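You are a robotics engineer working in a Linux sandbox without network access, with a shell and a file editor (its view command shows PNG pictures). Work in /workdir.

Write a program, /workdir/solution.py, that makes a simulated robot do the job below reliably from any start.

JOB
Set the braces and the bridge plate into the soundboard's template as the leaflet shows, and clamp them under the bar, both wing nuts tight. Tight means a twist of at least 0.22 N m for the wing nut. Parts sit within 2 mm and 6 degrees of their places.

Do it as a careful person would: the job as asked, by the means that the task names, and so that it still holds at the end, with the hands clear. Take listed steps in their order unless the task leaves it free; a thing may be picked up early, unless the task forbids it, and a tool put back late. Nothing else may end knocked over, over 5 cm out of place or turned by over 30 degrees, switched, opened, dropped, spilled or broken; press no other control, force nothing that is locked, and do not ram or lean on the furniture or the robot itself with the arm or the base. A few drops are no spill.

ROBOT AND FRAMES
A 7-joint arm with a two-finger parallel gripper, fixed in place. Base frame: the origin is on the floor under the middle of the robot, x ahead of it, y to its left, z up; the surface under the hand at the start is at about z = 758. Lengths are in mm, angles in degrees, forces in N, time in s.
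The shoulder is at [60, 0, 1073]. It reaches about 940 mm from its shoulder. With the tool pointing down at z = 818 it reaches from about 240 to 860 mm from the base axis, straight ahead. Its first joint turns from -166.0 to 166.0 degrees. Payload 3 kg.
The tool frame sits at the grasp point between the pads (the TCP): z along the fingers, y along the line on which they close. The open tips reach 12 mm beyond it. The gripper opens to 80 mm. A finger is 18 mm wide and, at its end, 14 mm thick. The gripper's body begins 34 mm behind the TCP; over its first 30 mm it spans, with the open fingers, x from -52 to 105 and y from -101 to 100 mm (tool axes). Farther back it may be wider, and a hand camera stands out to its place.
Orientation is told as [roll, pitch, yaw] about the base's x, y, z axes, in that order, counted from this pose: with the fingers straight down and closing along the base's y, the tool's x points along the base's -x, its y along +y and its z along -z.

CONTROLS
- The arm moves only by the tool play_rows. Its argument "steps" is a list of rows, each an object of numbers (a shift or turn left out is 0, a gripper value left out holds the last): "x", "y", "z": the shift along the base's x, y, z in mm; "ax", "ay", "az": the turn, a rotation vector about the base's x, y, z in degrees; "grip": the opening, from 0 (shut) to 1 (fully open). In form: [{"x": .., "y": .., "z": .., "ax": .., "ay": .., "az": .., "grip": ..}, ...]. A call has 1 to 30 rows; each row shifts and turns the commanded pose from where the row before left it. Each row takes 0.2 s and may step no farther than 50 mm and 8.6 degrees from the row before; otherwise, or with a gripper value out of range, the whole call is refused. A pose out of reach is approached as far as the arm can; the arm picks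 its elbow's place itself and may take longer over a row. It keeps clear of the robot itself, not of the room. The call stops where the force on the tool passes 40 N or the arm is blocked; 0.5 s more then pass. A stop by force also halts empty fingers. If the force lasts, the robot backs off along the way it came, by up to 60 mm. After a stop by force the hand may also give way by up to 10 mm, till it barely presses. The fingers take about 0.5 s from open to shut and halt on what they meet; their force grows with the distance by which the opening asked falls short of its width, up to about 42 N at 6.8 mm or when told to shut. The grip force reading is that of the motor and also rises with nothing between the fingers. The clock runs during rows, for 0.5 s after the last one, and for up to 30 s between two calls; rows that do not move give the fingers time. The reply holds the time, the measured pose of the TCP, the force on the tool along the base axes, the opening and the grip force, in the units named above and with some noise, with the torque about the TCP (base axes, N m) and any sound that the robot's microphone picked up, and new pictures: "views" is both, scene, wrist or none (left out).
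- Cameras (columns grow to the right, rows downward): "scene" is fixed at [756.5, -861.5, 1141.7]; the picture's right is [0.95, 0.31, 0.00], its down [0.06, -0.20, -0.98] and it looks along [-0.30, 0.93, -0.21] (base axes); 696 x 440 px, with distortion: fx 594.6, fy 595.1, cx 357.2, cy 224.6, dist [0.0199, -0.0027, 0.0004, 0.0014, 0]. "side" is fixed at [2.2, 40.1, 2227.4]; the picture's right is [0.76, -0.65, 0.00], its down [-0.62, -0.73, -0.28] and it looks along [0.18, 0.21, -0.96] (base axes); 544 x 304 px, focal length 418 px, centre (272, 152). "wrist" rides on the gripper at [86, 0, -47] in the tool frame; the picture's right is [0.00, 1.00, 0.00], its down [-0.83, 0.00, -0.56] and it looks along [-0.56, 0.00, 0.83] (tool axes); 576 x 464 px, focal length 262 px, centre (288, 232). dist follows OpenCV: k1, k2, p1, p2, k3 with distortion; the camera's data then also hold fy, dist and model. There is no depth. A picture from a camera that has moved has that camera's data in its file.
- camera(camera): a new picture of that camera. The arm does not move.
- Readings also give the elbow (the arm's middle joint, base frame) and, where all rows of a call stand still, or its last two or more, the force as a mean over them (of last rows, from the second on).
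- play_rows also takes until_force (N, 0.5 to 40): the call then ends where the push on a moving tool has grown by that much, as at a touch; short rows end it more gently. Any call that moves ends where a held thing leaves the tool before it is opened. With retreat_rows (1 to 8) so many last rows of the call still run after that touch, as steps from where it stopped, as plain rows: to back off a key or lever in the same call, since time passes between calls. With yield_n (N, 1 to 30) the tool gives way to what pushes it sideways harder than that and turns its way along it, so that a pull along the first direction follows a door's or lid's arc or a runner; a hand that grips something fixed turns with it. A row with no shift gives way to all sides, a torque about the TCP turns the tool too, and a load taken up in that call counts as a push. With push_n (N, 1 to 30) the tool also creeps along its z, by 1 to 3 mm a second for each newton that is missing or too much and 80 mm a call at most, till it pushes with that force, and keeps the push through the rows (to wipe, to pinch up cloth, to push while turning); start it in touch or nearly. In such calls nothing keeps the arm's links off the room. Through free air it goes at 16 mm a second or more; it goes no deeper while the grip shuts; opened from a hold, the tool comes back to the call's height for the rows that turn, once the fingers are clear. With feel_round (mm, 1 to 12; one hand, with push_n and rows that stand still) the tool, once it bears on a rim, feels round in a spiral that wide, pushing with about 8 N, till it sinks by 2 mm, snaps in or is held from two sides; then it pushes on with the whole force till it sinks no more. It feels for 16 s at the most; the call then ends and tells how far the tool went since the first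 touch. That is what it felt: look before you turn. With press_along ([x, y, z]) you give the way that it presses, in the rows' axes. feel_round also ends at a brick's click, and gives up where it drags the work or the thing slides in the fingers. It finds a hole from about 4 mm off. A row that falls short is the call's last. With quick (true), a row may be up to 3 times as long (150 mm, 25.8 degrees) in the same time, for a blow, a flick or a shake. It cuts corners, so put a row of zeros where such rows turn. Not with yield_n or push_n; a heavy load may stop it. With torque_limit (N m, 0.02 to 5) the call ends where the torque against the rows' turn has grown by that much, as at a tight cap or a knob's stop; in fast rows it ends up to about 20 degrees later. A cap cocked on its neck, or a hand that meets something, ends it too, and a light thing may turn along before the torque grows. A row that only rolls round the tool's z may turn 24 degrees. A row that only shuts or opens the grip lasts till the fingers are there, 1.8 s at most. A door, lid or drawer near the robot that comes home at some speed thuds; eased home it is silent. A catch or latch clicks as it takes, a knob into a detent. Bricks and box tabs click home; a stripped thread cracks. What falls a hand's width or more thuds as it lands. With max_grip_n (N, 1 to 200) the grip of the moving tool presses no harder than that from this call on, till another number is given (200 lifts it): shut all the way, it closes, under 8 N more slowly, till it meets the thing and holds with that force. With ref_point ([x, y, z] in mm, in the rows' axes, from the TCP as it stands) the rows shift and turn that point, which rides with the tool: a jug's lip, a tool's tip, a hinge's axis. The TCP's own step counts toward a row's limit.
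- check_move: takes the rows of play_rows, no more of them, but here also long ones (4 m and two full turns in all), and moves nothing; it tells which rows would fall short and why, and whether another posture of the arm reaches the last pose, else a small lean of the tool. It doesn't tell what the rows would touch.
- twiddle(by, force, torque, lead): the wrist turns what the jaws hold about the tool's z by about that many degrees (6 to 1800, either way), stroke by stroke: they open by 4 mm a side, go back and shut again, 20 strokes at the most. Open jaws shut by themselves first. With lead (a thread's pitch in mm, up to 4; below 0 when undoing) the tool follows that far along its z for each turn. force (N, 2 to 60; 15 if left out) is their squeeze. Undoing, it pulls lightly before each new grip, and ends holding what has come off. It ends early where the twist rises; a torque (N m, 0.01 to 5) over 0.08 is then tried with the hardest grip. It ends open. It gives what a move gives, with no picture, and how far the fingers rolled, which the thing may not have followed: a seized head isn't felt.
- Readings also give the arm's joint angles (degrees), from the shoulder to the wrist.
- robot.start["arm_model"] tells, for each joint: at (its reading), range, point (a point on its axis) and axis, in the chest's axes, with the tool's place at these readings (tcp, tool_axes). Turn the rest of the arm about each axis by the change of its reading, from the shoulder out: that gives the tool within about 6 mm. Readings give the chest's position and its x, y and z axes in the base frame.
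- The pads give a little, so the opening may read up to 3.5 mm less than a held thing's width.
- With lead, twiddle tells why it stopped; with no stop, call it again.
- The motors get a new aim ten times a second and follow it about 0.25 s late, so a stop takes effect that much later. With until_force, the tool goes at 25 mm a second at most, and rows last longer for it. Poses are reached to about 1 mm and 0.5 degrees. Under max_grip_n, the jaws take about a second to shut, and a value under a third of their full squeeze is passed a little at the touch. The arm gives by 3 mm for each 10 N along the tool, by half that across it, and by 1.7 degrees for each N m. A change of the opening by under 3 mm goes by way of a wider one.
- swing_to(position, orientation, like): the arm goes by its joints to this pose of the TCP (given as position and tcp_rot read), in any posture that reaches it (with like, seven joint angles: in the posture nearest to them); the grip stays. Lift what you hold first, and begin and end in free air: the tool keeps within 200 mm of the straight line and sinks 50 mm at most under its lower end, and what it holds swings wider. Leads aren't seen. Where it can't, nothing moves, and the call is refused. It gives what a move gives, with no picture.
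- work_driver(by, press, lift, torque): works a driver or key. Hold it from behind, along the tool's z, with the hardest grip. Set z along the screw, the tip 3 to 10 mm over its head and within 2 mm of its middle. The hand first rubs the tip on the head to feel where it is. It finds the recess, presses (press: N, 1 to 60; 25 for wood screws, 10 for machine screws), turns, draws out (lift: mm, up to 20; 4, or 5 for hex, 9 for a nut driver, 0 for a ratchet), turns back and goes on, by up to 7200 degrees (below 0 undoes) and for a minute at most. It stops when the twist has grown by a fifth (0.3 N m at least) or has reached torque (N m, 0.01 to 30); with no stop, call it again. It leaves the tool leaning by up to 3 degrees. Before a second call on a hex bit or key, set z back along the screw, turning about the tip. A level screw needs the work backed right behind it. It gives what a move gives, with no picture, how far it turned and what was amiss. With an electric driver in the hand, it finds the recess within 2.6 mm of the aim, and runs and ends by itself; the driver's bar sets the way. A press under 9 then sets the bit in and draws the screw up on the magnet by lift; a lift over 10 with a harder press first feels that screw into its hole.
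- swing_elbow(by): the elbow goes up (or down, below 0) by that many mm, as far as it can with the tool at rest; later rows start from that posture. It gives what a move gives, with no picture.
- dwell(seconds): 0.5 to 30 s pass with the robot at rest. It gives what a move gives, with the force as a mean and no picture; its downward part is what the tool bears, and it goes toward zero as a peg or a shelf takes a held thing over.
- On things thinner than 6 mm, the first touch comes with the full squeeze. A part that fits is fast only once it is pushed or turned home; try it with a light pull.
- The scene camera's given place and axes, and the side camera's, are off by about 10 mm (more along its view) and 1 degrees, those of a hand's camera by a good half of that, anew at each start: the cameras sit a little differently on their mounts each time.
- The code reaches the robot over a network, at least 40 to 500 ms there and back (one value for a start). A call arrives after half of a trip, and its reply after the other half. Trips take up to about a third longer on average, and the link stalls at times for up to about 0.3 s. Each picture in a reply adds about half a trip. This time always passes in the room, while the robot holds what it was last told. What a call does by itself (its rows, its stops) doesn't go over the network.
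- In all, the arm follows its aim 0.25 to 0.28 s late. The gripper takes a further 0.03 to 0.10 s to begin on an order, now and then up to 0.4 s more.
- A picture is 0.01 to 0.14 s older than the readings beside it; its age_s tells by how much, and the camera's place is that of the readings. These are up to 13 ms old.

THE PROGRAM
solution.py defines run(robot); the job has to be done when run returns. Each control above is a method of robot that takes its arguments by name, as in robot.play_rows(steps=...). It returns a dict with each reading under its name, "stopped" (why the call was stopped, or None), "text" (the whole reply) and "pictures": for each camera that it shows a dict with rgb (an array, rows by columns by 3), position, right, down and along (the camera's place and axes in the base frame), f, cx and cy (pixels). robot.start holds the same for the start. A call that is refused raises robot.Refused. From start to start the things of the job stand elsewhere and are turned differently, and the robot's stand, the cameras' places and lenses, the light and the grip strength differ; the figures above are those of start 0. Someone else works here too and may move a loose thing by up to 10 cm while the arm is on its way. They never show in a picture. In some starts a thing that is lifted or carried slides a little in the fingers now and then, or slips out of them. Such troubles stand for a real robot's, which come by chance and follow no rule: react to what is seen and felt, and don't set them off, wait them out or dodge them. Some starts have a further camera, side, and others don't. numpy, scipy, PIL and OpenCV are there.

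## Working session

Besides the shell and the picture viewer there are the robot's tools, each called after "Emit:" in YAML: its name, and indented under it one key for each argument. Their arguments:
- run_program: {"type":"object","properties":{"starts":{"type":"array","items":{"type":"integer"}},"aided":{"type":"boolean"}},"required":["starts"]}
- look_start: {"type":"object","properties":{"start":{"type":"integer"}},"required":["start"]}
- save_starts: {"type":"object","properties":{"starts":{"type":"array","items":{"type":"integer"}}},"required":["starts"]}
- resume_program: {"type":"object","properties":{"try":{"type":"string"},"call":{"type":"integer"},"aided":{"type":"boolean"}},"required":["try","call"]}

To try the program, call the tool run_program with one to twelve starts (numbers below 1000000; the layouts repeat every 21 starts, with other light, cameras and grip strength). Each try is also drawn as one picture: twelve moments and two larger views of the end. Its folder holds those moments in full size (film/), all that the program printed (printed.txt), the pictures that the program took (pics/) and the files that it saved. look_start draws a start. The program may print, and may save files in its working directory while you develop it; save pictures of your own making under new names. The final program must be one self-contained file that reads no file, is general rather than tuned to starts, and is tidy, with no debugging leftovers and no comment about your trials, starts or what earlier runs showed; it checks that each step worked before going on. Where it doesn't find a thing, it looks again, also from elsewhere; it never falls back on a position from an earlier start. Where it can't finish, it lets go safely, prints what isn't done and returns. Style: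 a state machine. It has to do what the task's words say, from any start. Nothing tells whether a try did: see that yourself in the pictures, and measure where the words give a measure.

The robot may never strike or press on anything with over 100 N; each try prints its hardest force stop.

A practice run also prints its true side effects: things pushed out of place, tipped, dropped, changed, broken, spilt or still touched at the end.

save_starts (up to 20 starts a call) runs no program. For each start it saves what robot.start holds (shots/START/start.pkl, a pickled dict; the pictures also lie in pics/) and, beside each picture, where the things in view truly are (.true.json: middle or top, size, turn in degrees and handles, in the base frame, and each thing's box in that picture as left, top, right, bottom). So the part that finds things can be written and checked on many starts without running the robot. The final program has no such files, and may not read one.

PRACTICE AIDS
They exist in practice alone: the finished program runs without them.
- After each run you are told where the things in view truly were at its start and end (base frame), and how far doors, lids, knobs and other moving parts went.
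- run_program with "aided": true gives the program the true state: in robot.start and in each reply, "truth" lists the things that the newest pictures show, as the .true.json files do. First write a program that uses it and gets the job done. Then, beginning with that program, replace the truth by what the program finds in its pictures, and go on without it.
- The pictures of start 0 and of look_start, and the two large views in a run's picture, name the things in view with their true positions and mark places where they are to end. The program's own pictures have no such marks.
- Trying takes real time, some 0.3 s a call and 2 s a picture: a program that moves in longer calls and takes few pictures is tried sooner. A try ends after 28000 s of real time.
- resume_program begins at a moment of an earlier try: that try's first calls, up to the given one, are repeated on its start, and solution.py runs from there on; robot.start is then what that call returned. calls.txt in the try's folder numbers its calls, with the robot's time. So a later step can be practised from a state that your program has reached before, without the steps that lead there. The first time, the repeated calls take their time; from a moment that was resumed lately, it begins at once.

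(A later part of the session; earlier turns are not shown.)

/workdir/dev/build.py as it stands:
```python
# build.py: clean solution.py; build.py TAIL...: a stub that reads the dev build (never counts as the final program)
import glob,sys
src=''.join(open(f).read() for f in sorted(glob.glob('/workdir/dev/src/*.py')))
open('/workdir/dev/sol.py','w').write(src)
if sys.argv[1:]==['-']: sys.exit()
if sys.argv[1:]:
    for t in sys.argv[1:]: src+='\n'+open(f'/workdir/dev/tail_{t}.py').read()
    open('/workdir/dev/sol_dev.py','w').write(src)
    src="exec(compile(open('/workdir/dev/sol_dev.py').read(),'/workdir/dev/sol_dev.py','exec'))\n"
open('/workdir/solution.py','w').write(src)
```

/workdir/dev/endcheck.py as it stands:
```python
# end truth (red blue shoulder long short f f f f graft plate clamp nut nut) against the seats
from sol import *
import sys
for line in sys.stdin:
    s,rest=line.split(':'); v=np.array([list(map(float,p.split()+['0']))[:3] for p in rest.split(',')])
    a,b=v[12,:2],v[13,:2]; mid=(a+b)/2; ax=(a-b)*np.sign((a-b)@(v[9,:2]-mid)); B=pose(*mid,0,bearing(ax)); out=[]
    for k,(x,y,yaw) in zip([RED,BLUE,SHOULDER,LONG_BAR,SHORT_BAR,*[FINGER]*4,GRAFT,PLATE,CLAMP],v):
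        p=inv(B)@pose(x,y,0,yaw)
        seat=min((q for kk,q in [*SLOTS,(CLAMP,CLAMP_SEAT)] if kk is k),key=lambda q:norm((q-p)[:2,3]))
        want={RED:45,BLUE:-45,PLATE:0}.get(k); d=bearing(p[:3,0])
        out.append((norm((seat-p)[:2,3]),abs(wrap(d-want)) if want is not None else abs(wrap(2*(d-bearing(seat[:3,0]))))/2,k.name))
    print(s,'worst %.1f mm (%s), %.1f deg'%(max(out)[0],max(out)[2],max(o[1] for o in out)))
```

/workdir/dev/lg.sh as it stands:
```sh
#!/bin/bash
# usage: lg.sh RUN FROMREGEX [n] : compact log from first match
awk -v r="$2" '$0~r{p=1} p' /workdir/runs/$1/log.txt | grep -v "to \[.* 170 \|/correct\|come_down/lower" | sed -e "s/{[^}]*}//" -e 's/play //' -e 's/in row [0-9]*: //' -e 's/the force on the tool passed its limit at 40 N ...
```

```bash
cd /workdir; cat dev/tail_stop.py; cat dev/tail_x16.py; grep -B6 -A6 "passed its limit" runs/05[78]*/log.txt runs/06*/log.txt | sed -e "s/{[^}]*}//" -e 's/  */ /g' | cut -c5-260 | head -70
```

```text
_choose=Job.choose
def choose(self):
    if self.steps[0][0] is LONG_BAR: return None
    return _choose(self)
Job.choose=choose

_rng=np.random.default_rng(); _N=[0]
_cs16=Job.check_seated
def check_seated(self):
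    arm=self.arm; goal=self.grasp.seat@self.hold
    _N[0]+=1; z=round(arm.tool[2,3]-goal[2,3],1)
    if _N[0]>=10:
        _log('RESULT',z,'last'); _cs16(self); return self.finish
    self.setbacks=self.rounds=0
    mid=arm.aim; out=[]
    for d in ((2.5,0),(-2.5,0)):
        arm.press(line(arm.aim,pose(*d)@mid,0.8)+[pose(*d)@mid]*2,3); out.append(round(arm.force[0],1))
    arm.press(line(arm.aim,mid,0.8),3)
    _log('RESULT',z,'then',round(arm.tool[2,3]-goal[2,3],1),out,'bias',_J.get('e'))
    arm.rise(20)
    e=np.r_[_rng.normal(size=2)*0.4]; self.hold=pose(*(e-_J.get('e',0)))@self.hold; _J['e']=e
    return self.ease_in
Job.check_seated=check_seated
/057_start257/log.txt- play take/grip [ 0.11 -0.08 0.16 0.08 0.08 0.05] F [ 0.06 -0.32 0.39] T [-0.02, 0.0, -0.01] gap 7.0
/057_start257/log.txt-carry red-marked cross brace t 158.5 pic 25
/057_start257/log.txt-seat red-marked cross brace t 164.9 pic 25
/057_start257/log.txt- play seat/line_up/correct [-0.11 0. 7.1 -0.12 0.1 0.17] F [ 0.4 0.2 -0.3] T [-0.01, 0.02, 0.01] gap 7.0
/057_start257/log.txt- play seat/push_in/lower in row 7: TOUCH [ 0.09 -0.4 -0.2 0.02 -0.04 0.07] F [-0.2 -0.2 1.6] T [-0.15, -0.07, -0.05] gap 7.0
/057_start257/log.txt-check_seated red-marked cross brace t 168.9 pic 25
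/057_start257/log.txt: play check_seated/let_go/set_gap in row 1: the force on the tool passed its limit at 40 N (the readings are from af [ 0.1 0.1 -0.2 -0.07 0.21 0.1 ] F [ 0.15 -1.91 4.35] T [0.0, 0.03, -0.02] gap 8.2
/057_start257/log.txt- fit check_seated/shows_seated/fit_in_seat red-marked c [-0.21 -0.41 -0.28 -0.51 0.21 -0.02] 0.85 pics [25, 26]
/057_start257/log.txt-choose red-marked cross brace t 185.2 pic 27
/057_start257/log.txt-choose blue-marked cross brace t 185.2 pic 27
/057_start257/log.txt- part [-319.74 -10.5 0. ] 90 grasp (array([10. , 0. , 17.7]), 180, array([0., 0.]), 20, np.float64(0.0)) slide False cpu 0
/057_start257/log.txt-take blue-marked cross brace t 185.2 pic 27
/057_start257/log.txt- fit take/hover blue-marked [ 0.38 0.13 0. 0. 0. -0. ] 0.66 pics [27]

/057_start263/log.txt-carry bridge plate t 91.2 pic 14
/057_start263/log.txt-ease_in bridge plate t 100.1 pic 14
/057_start263/log.txt- play ease_in/line_up/correct [ 0.02 -0.18 7.1 0.36 -0.06 0.23] F [ 0.2 0.2 -0.4] T [0.0, 0.02, 0.0] gap 22.7
/057_start263/log.txt- play ease_in/lower in row 6: TOUCH [-0.48 0.32 3.7 0.26 -0.06 0.23] F [-0.6 -1.5 0.5] T [0.0, 0.04, 0.01] gap 22.7
/057_start263/log.txt- play ease_in/press [ 0.12 0.32 2.1 -0.05 0.03 -0.07] F [-0.9 0. 5.2] T [-0.04, -0.01, -0.02] gap 22.7
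/057_start263/log.txt-check_seated bridge plate t 112.8 pic 14
/057_start263/log.txt: play check_seated/let_go/set_gap in row 1: the force on the tool passed its limit at 40 N (the readings are from af [ 0.8 -1. -1. -0.1 0. -0.1] F [-1.13 -0.73 7.26] T [0.04, -0.01, 0.02] gap 31.5
/057_start263/log.txt- fit check_seated/shows_seated/fit_in_seat bridge plate [-0.04 0.02 -0. 0.39 -0.05 -0.09] 0.91 pics [14, 15]
/057_start263/log.txt-choose bridge plate t 125.1 pic 16
/057_start263/log.txt-choose red-marked cross brace t 125.1 pic 16
/057_start263/log.txt- part [-393.37 28.88 0. ] -88 grasp (array([15. , 0. , 17.7]), 0, array([0., 0.]), 20, np.float64(1.4)) slide False cpu 0
/057_start263/log.txt-take red-marked cross brace t 125.1 pic 16
/057_start263/log.txt- fit take/hover red-marked c [-0.54 -0.15 0. 0. 0. 0.01] 0.63 pics [16]

/058_start267/log.txt- play take/come_down/lower [ 0.19 -0.07 0.63 -0.01 0. -0.01] F [-0.64 -1.2 0.1 ] T [0.01, 0.03, -0.01] gap 36.1
/058_start267/log.txt- play take/grip [ 0.05 -0.21 0.73 -0.01 0. -0.01] F [-0.21 -0.01 -0.06] T [-0.01, 0.0, 0.01] gap 22.7
/058_start267/log.txt-carry bridge plate t 94.3 pic 14
/058_start267/log.txt-ease_in bridge plate t 103.5 pic 14
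/058_start267/log.txt- play ease_in/line_up/correct [ 0.06 -0.17 6.7 -0.11 0. -0.01] F [-0.21 -0.21 0.3 ] T [0.01, 0.02, -0.02] gap 22.6
/058_start267/log.txt- play ease_in/lower in row 6: TOUCH [-0.15 -0.94 3. -0.11 0. -0.01] F [ 0.85 -0.28 -0.5 ] T [-0.03, -0.03, -0.03] gap 22.6
/058_start267/log.txt: play ease_in/press in row 4: the force on the tool passed its limit at 40 N (the readings are from af [-0.08 0.4 1.4 -0.11 0. -0.01] F [ 0.07 -0.35 0.2 ] T [0.0, 0.01, 0.01] gap 22.6
/058_start267/log.txt-check_seated bridge plate t 110.7 pic 14
/058_start267/log.txt- fit check_seated/shows_seated/fit_in_seat bridge plate [-0.49 -0.14 -0.18 0.47 -0.02 0.05] 0.93 pics [14, 15]
/058_start267/log.txt-choose bridge plate t 120.9 pic 16
/058_start267/log.txt-choose red-marked cross brace t 120.9 pic 16
/058_start267/log.txt- part [-270. 113.53 0. ] -72 grasp (array([ 0. , 0. , 17.7]), 180, array([0., 0.]), 20, np.float64(0.0)) slide False cpu 0
/058_start267/log.txt-take red-marked cross brace t 120.9 pic 16
```

```bash
cd /workdir && cat dev/src/20_view.py; cat runs/063_start317/pics/001_wrist.json
```

```text
# ---------------------------------------------------------------------------- pictures

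class View:
    """A picture of the hand camera, with the camera's pose.

    The robot works that pose out from a stated mount, which differs from the true one.
    """

    def __init__(self, shot, gap, stated_mount, board, mount):
        self.rgb = np.ascontiguousarray(shot['rgb'])
        self.focal = np.array([shot['f'], shot.get('fy', shot['f'])], float)
        self.centre = np.array([shot['cx'], shot['cy']], float) - 0.5
        self.lens = np.c_[np.r_[np.diag(self.focal), [[0, 0]]], np.r_[self.centre, 1]]
        if np.any(shot.get('dist', 0)):
            self.rgb = cv2.undistort(self.rgb, self.lens, np.array(shot['dist'], float))
        reported = np.eye(4)
        axes = np.c_[shot['right'], shot['down'], shot['along']]
        reported[:3, :3] = Rotation.from_matrix(axes).as_matrix()
        reported[:3, 3] = shot['position']
        self.tool_in_base = reported @ inv(stated_mount)
        self.gap, self.stated_mount = gap, stated_mount
        self.locate(board, mount)

    def locate(self, board, mount):
        self.tool = inv(board) @ self.tool_in_base
        self.camera = self.tool @ mount
        self.eye = self.camera[:3, 3]
        for name in ('open_area', 'fixture', 'tint', 'bare'):
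            self.__dict__.pop(name, None)

    def project(self, points):
        local = (np.asarray(points, float) - self.eye) @ self.camera[:3, :3]
        return local[..., :2] / np.maximum(local[..., 2:], 1e-3) * self.focal + self.centre

    def ground(self, pixel, z):
        """The point at height z that a pixel shows."""
        ray = self.camera[:3, :3] @ np.r_[(pixel - self.centre) / self.focal, 1]
        return self.eye + ray * (z - self.eye[2]) / min(ray[2], -1e-3)

    def silhouette(self, point_sets, grow=0):
        """The mask of the convex hulls of some sets of points."""
        mask = np.zeros(self.rgb.shape[:2], np.uint8)
        for points in point_sets:
            depth = (points - self.eye) @ self.camera[:3, 2]
            if depth.max() < 10:
                continue
            near, far = points[depth < 10], points[depth >= 10]
            cuts = [a + (b - a) * (10 - da) / (db - da) for a, da in zip(near, depth[depth < 10])
                    for b, db in zip(far, depth[depth >= 10])]
            pixels = self.project(np.array([*far, *cuts]))
            hull = cv2.convexHull(np.round(pixels * 8).astype(np.int32))
            cv2.fillConvexPoly(mask, hull, 1, shift=3)
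        return grown(mask, grow)

    @cached_property
    def open_area(self):
        """The pixels that the hand itself does not cover."""
        blocks = finger_blocks(self.gap) + [lattice((-32, 32), (-100, 100), (-60, -34), 200)]
        area = ~self.silhouette([apply(self.tool, block) for block in blocks], 3)
        area[:3] = area[-3:] = area[:, :3] = area[:, -3:] = False
        return area

    @cached_property
    def lab(self):
        return cv2.cvtColor(self.rgb.astype(np.float32) / 255, cv2.COLOR_RGB2Lab)

    @cached_property
    def log_rgb(self):
        return np.log(cv2.GaussianBlur(self.rgb.astype(np.float32), (0, 0), 0.6) + 12)

    @cached_property
    def fixture(self):
        """The pixels of the work board and its studs."""
        return self.silhouette([solid.corners for solid in FIXTURE], 2)

    @cached_property
    def tint(self):
        """How much redder, and how much bluer, each pixel is than the green bench."""
        chroma = self.log_rgb[..., [0, 2]] - self.log_rgb[..., [1]]
        bench = self.silhouette([lattice((-540, 540), (-220, 260), (0, 0), 2000)])
        samples = chroma[bench & self.open_area & ~self.fixture]
        if len(samples) < 500:
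            return np.ones_like(chroma)
        tone = np.median(samples[samples[:, 0] <= np.median(samples[:, 0])], axis=0)
        return chroma - np.median(samples[norm(samples - tone, axis=1) < 0.08], axis=0)

    @cached_property
    def bare(self):
        """The pixels that show the bare bench."""
        green = (np.abs(self.tint[..., 0]) < 0.075) & (np.abs(self.tint[..., 1]) < 0.1)
        green &= self.log_rgb[..., 0] < np.log(250 + 12)    # overexposed wood has the bench's tint
        light = self.log_rgb[..., 1]
        usual = (cv2.blur(light * green, (15, 15)) /
                 np.maximum(cv2.blur(green.astype(np.float32), (15, 15)), 1e-3))
        return green & (np.abs(light - usual) < 0.2)

    def shows(self, points, area=None):
        return sample(self.open_area if area is None else area, self.project(points))


def grown(mask, radius):
    """A mask dilated by a radius in pixels, or eroded if the radius is negative."""
    kernel = cv2.getStructuringElement(cv2.MORPH_ELLIPSE, (2 * abs(radius) + 1,) * 2)
    return (cv2.dilate if radius >= 0 else cv2.erode)(mask.astype(np.uint8), kernel).astype(bool)


def sample(image, pixels):
    """The image's values at the nearest pixels; zero outside of it."""
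    columns, rows = np.moveaxis(np.round(np.clip(pixels, -1, 1e4)).astype(int), -1, 0)
    inside = (columns >= 0) & (columns < image.shape[1]) & (rows >= 0) & (rows < image.shape[0])
    values = image[rows * inside, columns * inside]
    values[~inside] = 0
    return values


def find_edges(view, pixels, normals, reach, brighter=False):
    """Looks for an edge along each normal. Returns its pixel and its strength (0: none)."""
    offsets = np.arange(-reach - 2, reach + 2.01, 0.25)
    along = normals[:, ::-1] * [1, -1]
    line = pixels[:, None] + normals[:, None] * offsets[:, None]
    spots = np.stack([line + side * along[:, None] for side in (-0.7, 0.7)])
    spots = np.moveaxis(spots[..., ::-1], -1, 0)
    slopes = []
    for channel, weight in enumerate((1,) if brighter else (1, 2, 2)):
        profile = map_coordinates(view.lab[..., channel], spots, order=1, mode='nearest').mean(0)
        slopes.append(4 * weight * gaussian_filter1d(profile, 2.5, axis=1, order=1))
    slope = slopes[0] if brighter else norm(slopes, axis=0)
    middle = slope[:, 8:-8]
    peaks = (middle >= slope[:, 7:-9]) & (middle > slope[:, 9:-7]) & (middle > 0)
    merit = peaks * np.sqrt(np.abs(middle)) * np.exp(-0.5 * (offsets[8:-8] / reach) ** 2)
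    best, rows = merit.argmax(1) + 8, np.arange(len(pixels))
    before, at, after = (slope[rows, best + k] for k in (-1, 0, 1))
    fine = np.clip(0.5 * (before - after) / np.minimum(before - 2 * at + after, -1e-6), -1, 1)
    found = pixels + normals * (offsets[best] + 0.25 * fine)[:, None]
    return found, np.where(merit.max(1) > 0, at, 0)


def image_normals(view, points, tangents, inward):
    """Unit normals of projected edges, on the side where the inward vectors point."""
    pixels = view.project(points)
    along = view.project(points + 0.1 * tangents) - pixels
    normals = along[:, ::-1] * [-1, 1] / np.maximum(norm(along, axis=1, keepdims=True), 1e-9)
    side = np.sum(normals * (view.project(points + 0.1 * inward) - pixels), axis=1)
    return pixels, normals * np.where(side < 0, -1, 1)[:, None]


# ---------------------------------------------------------------------------- the template

def coloured_spots(view, colour):
    """Pixels of small spots that are redder or bluer than what lies round them."""
    red, green, blue = np.moveaxis(view.log_rgb, -1, 0)
    tint = red - green if colour == 'red' else blue - red
    kernel = cv2.getStructuringElement(cv2.MORPH_RECT, (31, 31))
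    excess = cv2.morphologyEx(tint, cv2.MORPH_TOPHAT, kernel)
    strong = (excess > 0.3) & (tint > (0.5 if colour == 'red' else 0.05)) & view.open_area
    strong &= view.lab[..., 0] > 18
    count, _, stats, centres = cv2.connectedComponentsWithStats(strong.astype(np.uint8))
    return [centres[i] for i in range(1, count)
            if 8 <= stats[i, 4] <= 700 and max(stats[i, 2:4]) <= 2.5 * min(stats[i, 2:4])]


def slot_rims():
    """Points along the slots' outlines, with tangents and normals that point into the slots."""
    points, tangents = [], []
    for kind, seat in SLOTS:
        outline = (plate_outline(SLOT_PLAY) if kind is PLATE else
                   rectangle(kind.length + 2 * SLOT_PLAY, kind.width + 2 * SLOT_PLAY))
        outline = apply(seat, at_height(outline, 0))
        for a, b in zip(outline, np.roll(outline, -1, 0)):
            length = norm(b - a)
            margin = 2.5 if length < 20 else 6
            for s in np.linspace(margin, length - margin, max(2, int(length / 6))):
                points.append(a + (b - a) * s / length)
                tangents.append((b - a) / length)
    points, tangents = np.array(points), np.array(tangents)
    keep = norm(points[:, :2] - CROSSING, axis=1) > 13
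    return points[keep], tangents[keep], np.cross([0, 0, 1], tangents[keep])


def match_template(view, reach):
    """Finds the borders of the slots' pale floors. Returns points, normals, pixels and a share."""
    points, tangents, inward = slot_rims()
    wall_seen = np.sum((view.eye - points) * inward, axis=1) > 0
    points[:, 2] = np.where(wall_seen, SLOT_FLOOR, TEMPLATE_TOP)
    seen = view.shows(points)
    pixels, normals = image_normals(view, points[seen], tangents[seen], inward[seen])
    found, strength = find_edges(view, pixels, normals, reach, brighter=True)
    good = strength > 4
    return points[seen][good], normals[good], found[good], good.sum() / max(seen.sum(), 100)


def spot_board(view):
    """The board's pose from a pair of dots whose surroundings match the template, or None."""
    best, best_share = None, 0.45
    for red, blue in product(coloured_spots(view, 'red'), coloured_spots(view, 'blue')):
        drop = 100 * norm(DOTS['red'] - DOTS['blue']) / max(
            norm(view.ground(red, view.eye[2] - 100) - view.ground(blue, view.eye[2] - 100)), 1e-3)
        if not 680 < view.eye[2] - drop < 850:
            continue
        a, b = (view.ground(pixel, view.eye[2] - drop) for pixel in (red, blue))
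        board = pose(*a, bearing(a - b) - 90) @ pose(*-DOTS['red'])
        view.locate(board, view.stated_mount)
        share = match_template(view, 2.5)[3]
        view.locate(np.eye(4), view.stated_mount)
        if share > best_share:
            best, best_share = board, share
    return best


def calibrate(views, board):
    """Finds the board's pose and the camera's true mount from several views of the template."""
    def unpack(x):
        return board @ pose(*x[:4]), views[0].stated_mount @ motion(x[4:])

    def misfit(x, matches):
        new_board, mount = unpack(x)
        errors = [x[4:] / [300, 300, 300, 30, 30, 30]]
        for view, points, normals, pixels in matches:
            view.locate(new_board, mount)
            errors.append(np.sum((view.project(points) - pixels) * normals, axis=1))
        return np.concatenate(errors)

    matches = []
    for view, (colour, dot) in product(views, DOTS.items()):
        expected = view.project(dot)
        spot = min(coloured_spots(view, colour), key=lambda p: norm(p - expected), default=None)
        if spot is not None and norm(spot - expected) < 70:
            matches.append((view, np.array([dot, dot]), np.eye(2), np.array([spot, spot])))
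    if len(matches) < 6:
        raise Trouble('the dots on the template are not seen')
    x = least_squares(misfit, np.zeros(10), args=(matches,), loss='soft_l1').x
    for reach in (3, 2, 1.5):
        for view in views:
            view.locate(*unpack(x))
        matches = [(view, *match_template(view, reach)[:3]) for view in views]
        x = least_squares(misfit, x, args=(matches,), loss='cauchy', f_scale=0.3).x
    errors = np.abs(misfit(x, matches))
    if np.sum(errors < 0.6) < 100 * len(views):
        raise Trouble('the template does not match the pictures')
    return unpack(x)

cat: runs/063_start317/pics/001_wrist.json: No such file or directory
```

```bash
cd /workdir && python3 dev/build.py log && ls runs/063_start318/pics | sed -n 5,12p; python3 - <<'E'
for s in (318,323,325):
    t=[float(l.split()[1]) for l in open(f'/workdir/runs/063_start{s}/calls.txt')]
    print(s,[round(b-a,1) for a,b in zip(t,t[1:]) if 70<a<135])
E
```

```text
000_wrist.json
000_wrist.png
002_wrist.json
002_wrist.png
005_wrist.json
005_wrist.png
007_wrist.json
007_wrist.png
318 [1.8, 1.0, 1.0, 1.8, 1.1, 0.8, 1.0, 1.2, 2.0, 0.8, 2.4, 0.8, 3.0, 0.8, 1.3, 1.2, 1.4, 1.0, 1.0, 5.6, 1.0, 1.0, 2.1, 1.2, 1.1, 6.6, 0.9, 0.8, 2.3, 0.9, 0.9, 4.2, 1.4, 0.8, 1.4, 1.2, 1.0, 1.4, 1.0]
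323 [1.4, 1.0, 1.0, 1.0, 1.8, 1.2, 0.8, 1.0, 1.2, 2.1, 0.8, 2.3, 0.9, 7.3, 1.3, 0.8, 1.4, 1.3, 1.0, 1.4, 1.0, 1.0, 0.8, 6.8, 6.7, 4.0, 1.0, 1.0, 1.0, 2.0, 8.4]
325 [1.1, 1.1, 0.9, 6.9, 1.9, 1.1, 1.1, 1.9, 6.5, 0.9, 0.9, 0.9, 1.3, 1.3, 2.6, 0.9, 2.4, 0.9, 3.3, 0.9, 1.3, 1.4, 1.1, 1.5, 1.1, 0.9, 5.7, 1.1, 1.1, 1.6, 7.3, 1.0, 1.3]
```

Emit:
run_program:
  starts: [317,318,323,322]

```text
start 317: the program ran to its end; ended at 1050 s after 561 calls; force stops 0; side effects: none; picture: runs/064_start317/film.png
truly, at the start (base frame, mm): red-marked cross brace middle [640.0, 418.0, 748.0], turned 179.0 degrees; blue-marked cross brace middle [678.0, 443.0, 748.0], turned 0.0 degrees; wide shoulder brace middle [552.0, 533.0, 748.0], turned -179.0 degrees; long tone bar middle [516.0, 632.0, 748.0], turned 38.0 degrees; short tone bar middle [499.0, -169.0, 748.0], turned -79.0 degrees; finger brace middle [591.0, -112.0, 746.0], turned 98.0 degrees; finger brace middle [558.0, -298.0, 746.0], turned -74.0 degrees; finger brace middle [437.0, -214.0, 746.0], turned 167.0 degrees; finger brace middle [821.0, -32.0, 746.0], turned 143.0 degrees; flat neck graft middle [486.0, -334.0, 744.0], turned -48.0 degrees; bridge plate middle [808.0, -135.0, 756.0], turned -8.0 degrees; clamp bar middle [434.0, 166.0, 749.0], turned -85.0 degrees; wing nut middle [561.0, -241.0, 750.0], turned 110.0 degrees; wing nut middle [617.0, -330.0, 750.0], turned 140.0 degrees; tone knob middle [475.0, -410.0, 749.0], turned -90.0 degrees; volume knob middle [475.0, -463.0, 749.0], turned -90.0 degrees
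truly, at the end (base frame, mm): red-marked cross brace middle [603.0, 174.0, 768.0], turned -45.0 degrees; blue-marked cross brace middle [646.0, 173.0, 768.0], turned -135.0 degrees; wide shoulder brace middle [625.0, 45.0, 768.0], turned 0.0 degrees; long tone bar middle [631.0, 268.0, 768.0], turned 15.0 degrees; short tone bar middle [611.0, 300.0, 768.0], turned 18.0 degrees; finger brace middle [717.0, 202.0, 767.0], turned 135.0 degrees; finger brace middle [689.0, 172.0, 767.0], turned -45.0 degrees; finger brace middle [532.0, 200.0, 767.0], turned -135.0 degrees; finger brace middle [561.0, 172.0, 767.0], turned -135.0 degrees; flat neck graft middle [625.0, 17.0, 765.0], turned 0.0 degrees; bridge plate middle [625.0, 218.0, 763.0], turned -89.0 degrees; clamp bar middle [624.0, 170.0, 785.0], turned -90.0 degrees; wing nut middle [625.0, 372.0, 804.0], turned -57.0 degrees; wing nut middle [625.0, -32.0, 804.0], turned -120.0 degrees; leaflet middle [924.0, 248.0, 873.0], turned -86.0 degrees

start 318: the program ran to its end; ended at 1042 s after 577 calls; force stops 0; side effects: none; picture: runs/064_start318/film.png
truly, at the start (base frame, mm): red-marked cross brace middle [192.0, 593.0, 748.0], turned 43.0 degrees; blue-marked cross brace middle [185.0, 660.0, 748.0], turned 51.0 degrees; wide shoulder brace middle [166.0, 721.0, 748.0], turned 33.0 degrees; long tone bar middle [138.0, 816.0, 748.0], turned 45.0 degrees; short tone bar middle [556.0, 190.0, 748.0], turned 47.0 degrees; finger brace middle [468.0, 105.0, 746.0], turned 104.0 degrees; finger brace middle [576.0, 32.0, 746.0], turned -154.0 degrees; finger brace middle [607.0, 121.0, 746.0], turned -155.0 degrees; finger brace middle [751.0, 103.0, 746.0], turned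 154.0 degrees; flat neck graft middle [531.0, 217.0, 744.0], turned -127.0 degrees; bridge plate middle [691.0, 193.0, 756.0], turned 41.0 degrees; clamp bar middle [286.0, 314.0, 749.0], turned -43.0 degrees; wing nut middle [732.0, 410.0, 750.0], turned 38.0 degrees; wing nut middle [819.0, 241.0, 750.0], turned -17.0 degrees
truly, at the end (base frame, mm): red-marked cross brace middle [410.0, 444.0, 768.0], turned 0.0 degrees; blue-marked cross brace middle [441.0, 474.0, 768.0], turned -90.0 degrees; wide shoulder brace middle [517.0, 367.0, 768.0], turned 45.0 degrees; long tone bar middle [363.0, 530.0, 768.0], turned 60.0 degrees; short tone bar middle [326.0, 538.0, 768.0], turned 63.0 degrees; finger brace middle [472.0, 503.0, 767.0], turned 180.0 degrees; finger brace middle [381.0, 412.0, 767.0], turned -89.0 degrees; finger brace middle [341.0, 412.0, 767.0], turned -90.0 degrees; finger brace middle [472.0, 543.0, 767.0], turned -180.0 degrees; flat neck graft middle [536.0, 348.0, 765.0], turned -135.0 degrees; bridge plate middle [394.0, 491.0, 763.0], turned -45.0 degrees; clamp bar middle [428.0, 456.0, 785.0], turned -45.0 degrees; wing nut middle [285.0, 599.0, 804.0], turned 117.0 degrees; wing nut middle [571.0, 313.0, 804.0], turned 63.0 degrees
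carry: the part has left the hand

start 323: the program ran to its end; ended at 1042 s after 566 calls; force stops 0; side effects: none; picture: runs/064_start323/film.png
truly, at the start (base frame, mm): red-marked cross brace middle [172.0, 613.0, 748.0], turned -140.0 degrees; blue-marked cross brace middle [135.0, 646.0, 748.0], turned 39.0 degrees; wide shoulder brace middle [158.0, 801.0, 748.0], turned -164.0 degrees; long tone bar middle [20.0, 741.0, 748.0], turned 102.0 degrees; short tone bar middle [564.0, 168.0, 748.0], turned 135.0 degrees; finger brace middle [698.0, 172.0, 746.0], turned -79.0 degrees; finger brace middle [714.0, 383.0, 746.0], turned -115.0 degrees; finger brace middle [656.0, 92.0, 746.0], turned -23.0 degrees; finger brace middle [524.0, 103.0, 746.0], turned -152.0 degrees; flat neck graft middle [581.0, 42.0, 744.0], turned 20.0 degrees; bridge plate middle [609.0, 260.0, 756.0], turned 34.0 degrees; clamp bar middle [233.0, 322.0, 749.0], turned -44.0 degrees; wing nut middle [786.0, 240.0, 750.0], turned 26.0 degrees; wing nut middle [418.0, 139.0, 750.0], turned 124.0 degrees; leaflet middle [574.0, 655.0, 873.0], turned -55.0 degrees
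truly, at the end (base frame, mm): red-marked cross brace middle [340.0, 443.0, 768.0], turned 0.0 degrees; blue-marked cross brace middle [370.0, 473.0, 768.0], turned -90.0 degrees; wide shoulder brace middle [446.0, 367.0, 768.0], turned 45.0 degrees; long tone bar middle [292.0, 529.0, 768.0], turned 60.0 degrees; short tone bar middle [255.0, 538.0, 768.0], turned -117.0 degrees; finger brace middle [401.0, 504.0, 767.0], turned 0.0 degrees; finger brace middle [310.0, 413.0, 767.0], turned -90.0 degrees; finger brace middle [401.0, 543.0, 767.0], turned 0.0 degrees; finger brace middle [270.0, 413.0, 767.0], turned -91.0 degrees; flat neck graft middle [465.0, 348.0, 765.0], turned 45.0 degrees; bridge plate middle [324.0, 491.0, 763.0], turned -45.0 degrees; clamp bar middle [357.0, 455.0, 785.0], turned -45.0 degrees; wing nut middle [500.0, 313.0, 804.0], turned 123.0 degrees; wing nut middle [214.0, 599.0, 804.0], turned 169.0 degrees; leaflet middle [574.0, 655.0, 873.0], turned -55.0 degrees
seat: the short tone bar does not go into its place

start 322: the program ran to its end; ended at 1153 s after 569 calls; force stops 0; side effects: none; picture: runs/064_start322/film.png
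truly, at the start (base frame, mm): red-marked cross brace middle [293.0, 635.0, 748.0], turned -121.0 degrees; blue-marked cross brace middle [276.0, 766.0, 748.0], turned 64.0 degrees; wide shoulder brace middle [89.0, 657.0, 748.0], turned -51.0 degrees; long tone bar middle [189.0, 836.0, 748.0], turned 23.0 degrees; short tone bar middle [435.0, 207.0, 748.0], turned 138.0 degrees; finger brace middle [780.0, 38.0, 746.0], turned 125.0 degrees; finger brace middle [648.0, 17.0, 746.0], turned -135.0 degrees; finger brace middle [715.0, 206.0, 746.0], turned 7.0 degrees; finger brace middle [621.0, 92.0, 746.0], turned 74.0 degrees; flat neck graft middle [739.0, 135.0, 744.0], turned 42.0 degrees; bridge plate middle [775.0, 283.0, 756.0], turned 52.0 degrees; clamp bar middle [382.0, 325.0, 749.0], turned -45.0 degrees; wing nut middle [823.0, 309.0, 750.0], turned -35.0 degrees; wing nut middle [672.0, 275.0, 750.0], turned 68.0 degrees
truly, at the end (base frame, mm): red-marked cross brace middle [482.0, 444.0, 768.0], turned 0.0 degrees; blue-marked cross brace middle [511.0, 474.0, 768.0], turned -90.0 degrees; wide shoulder brace middle [587.0, 367.0, 768.0], turned -135.0 degrees; long tone bar middle [433.0, 530.0, 768.0], turned -120.0 degrees; short tone bar middle [397.0, 538.0, 768.0], turned 63.0 degrees; finger brace middle [542.0, 503.0, 767.0], turned -180.0 degrees; finger brace middle [412.0, 412.0, 767.0], turned -90.0 degrees; finger brace middle [543.0, 544.0, 767.0], turned 0.0 degrees; finger brace middle [451.0, 413.0, 767.0], turned 90.0 degrees; flat neck graft middle [607.0, 348.0, 765.0], turned 45.0 degrees; bridge plate middle [465.0, 490.0, 763.0], turned -45.0 degrees; clamp bar middle [499.0, 456.0, 785.0], turned -45.0 degrees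; wing nut middle [641.0, 313.0, 804.0], turned 109.0 degrees; wing nut middle [356.0, 599.0, 804.0], turned 111.0 degrees; leaflet middle [721.0, 652.0, 873.0], turned -53.0 degrees
```

```bash
cd /workdir; dev/lg.sh 064_start323 "choose short" 45 200
```

```text
choose short tone bar t 246.8 pic 25
 part [350.25 -57.2 0. ] 0 grasp (array([ 0. , 0. , 17.7]), 0, array([0., 0.]), 20, (0.0)) slide False cpu 0
take short tone bar t 246.8 pic 25
 fit take/hover short tone b [ 0.08 -0.38 0. 0. 0. -0.04] 0.86 pics [25]
 take/grip [-0.45 0.35 0.04 -0.3 -0.12 -0.4 ] F [-0.28 0.03 -0.08] gap 7.2
carry short tone bar t 261.8 pic 26
seat short tone bar t 271.8 pic 26
 seat/push_in/lower TOUCH [-0. 0.22 3.6 0.15 -0.08 0.02] F [ 0.21 -0.92 0.1 ] gap 7.1
 seat/push_in/press SANK [-1.27 -0.06 3.4 0.41 0.11 0.02] F [-0.69 0.01 7.8 ] gap 7.1
 seat/push_in/lower TOUCH [-0.57 0.93 3.7 0.25 -0.05 0.02] F [0.07 0.35 0.2 ] gap 7.1
 seat/push_in/press [-0.14 0.08 3.4 0.15 -0.4 -0.88] F [-0.11 -0.03 7.46] gap 7.2
 seat/push_in/lower TOUCH [0.21 0.29 3.4 0.09 0.11 0.12] F [-0.21 0.35 0. ] gap 7.1
 seat/push_in/press SANK [0.28 0.08 3.4 0.25 0.58 0.32] F [-1.75 -1.1 7.58] gap 7.2
 TROUBLE the short tone bar does not go into its place
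recover short tone bar t 313.5 pic 26
 recover/clear_hand/lower TOUCH [-0.57 -0.49 7.6 -0.2 0.08 0.4 ] F [ 0. -0.71 0.1 ] gap 7.1
search short tone bar t 330.3 pic 26
 trace short tone b from [349.74 -58.13 3.5 ] to [349.74 -58.13 3.5 ] 1 -> [348.99 -57.44 -0.18] [ 0.52 -0.04 0.7 ] 0.92 pics [26, 27, 28]
choose short tone bar t 343.9 pic 29
inspect short tone bar t 343.9 pic 29
 fit inspect/shows_seated/fit_in_seat bridge plate [-0.44 -0.13 -0.6 -0.32 0.68 -0.26] 0.83 pics [29, 30, 31, 32]
 fit inspect/shows_seated/fit_in_seat red-marked c [ 0.38 -0.32 -0.41 0.09 0.01 -0.1 ] 0.91 pics [29, 30, 31, 32]
 fit inspect/shows_seated/fit_in_seat blue-marked [ 0.66 0.65 -0.51 -0.08 0.05 0.04] 0.94 pics [29, 30, 31, 32]
 fit inspect/shows_seated/fit_in_seat long tone ba [ 0.5 0.73 -0.51 0.06 0.04 0.08] 0.95 pics [29, 30, 31, 32]
choose short tone bar t 362.2 pic 33
 part [348.99 -57.44 -0.18] 1 grasp (array([ 0. , 0. , 17.7]), 0, array([0., 0.]), 20, (0.0)) slide False cpu 0
take short tone bar t 362.2 pic 33
 fit take/hover short tone b [ 0.29 -0.45 -0. -0. 0. -0.02] 0.69 pics [33]
 take/grip [-0.07 0.58 0.38 -0.23 0.41 0.29] F [ 0.06 -0.14 0.21] gap 7.0
carry short tone bar t 375.4 pic 34
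seat short tone bar t 385.5 pic 34
 seat/push_in/lower TOUCH [ 0.01 0.12 0.22 0.26 0.17 -0.13] F [-0.99 0.99 1.5 ] gap 7.0
check_seated short tone bar t 390.5 pic 34
 fit check_seated/shows_seated/fit_in_seat short tone b [ 0.35 -0.23 -0.86 0.14 -0.12 -0.21] 0.9 pics [34, 35]
choose short tone bar t 400.5 pic 36
choose finger brace t 400.5 pic 36
 part [468.68 -45.59 0. ] 23 grasp (array([ 0. , 0. , 17.7]), 0, array([0., 0.]), 19, (0.5)) slide False cpu 0
take finger brace t 400.5 pic 36
 fit take/hover finger brace [-0.34 -0.04 0. 0. 0. -0.13] 0.85 pics [36]
 take/grip [-0.29 -0.13 -0.61 -0.06 -0.23 0.34] F [0.16 0. 0.28] gap 6.1
carry finger brace t 415.9 pic 37
seat finger brace t 423.9 pic 37
 seat/push_in/lower TOUCH [ 0.31 -0.4 3.6 -0.03 -0.04 -0.04] F [0.21 0.35 0.1 ] gap 6.1
 seat/push_in/press SANK [-0.18 -1.04 0.1 0.61 0.32 0.26] F [-1.13 -1.33 7.33] gap 6.1
check_seated finger brace t 434.0 pic 37
```

```bash
cd /workdir && python3 dev/build.py && md5sum solution.py dev/clean_ctx13.py && cd dev && export OMP_NUM_THREADS=1 OPENBLAS_NUM_THREADS=1 && (timeout 560 python3 dry.py 300 400 > dryC.txt 2>&1 & timeout 560 python3 dry.py 400 500 > dryD.txt 2>&1; wait); wc -l dryC.txt dryD.txt; grep -h "FAIL\|T:\|??\|COVER\|stretch\|Error" dryC.txt dryD.txt | cut -c1-260
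```

```text
c80e6d20d2dc48800367293ae7e55bbc  solution.py
c80e6d20d2dc48800367293ae7e55bbc  dev/clean_ctx13.py
  33 dryC.txt
  31 dryD.txt
  64 total
```

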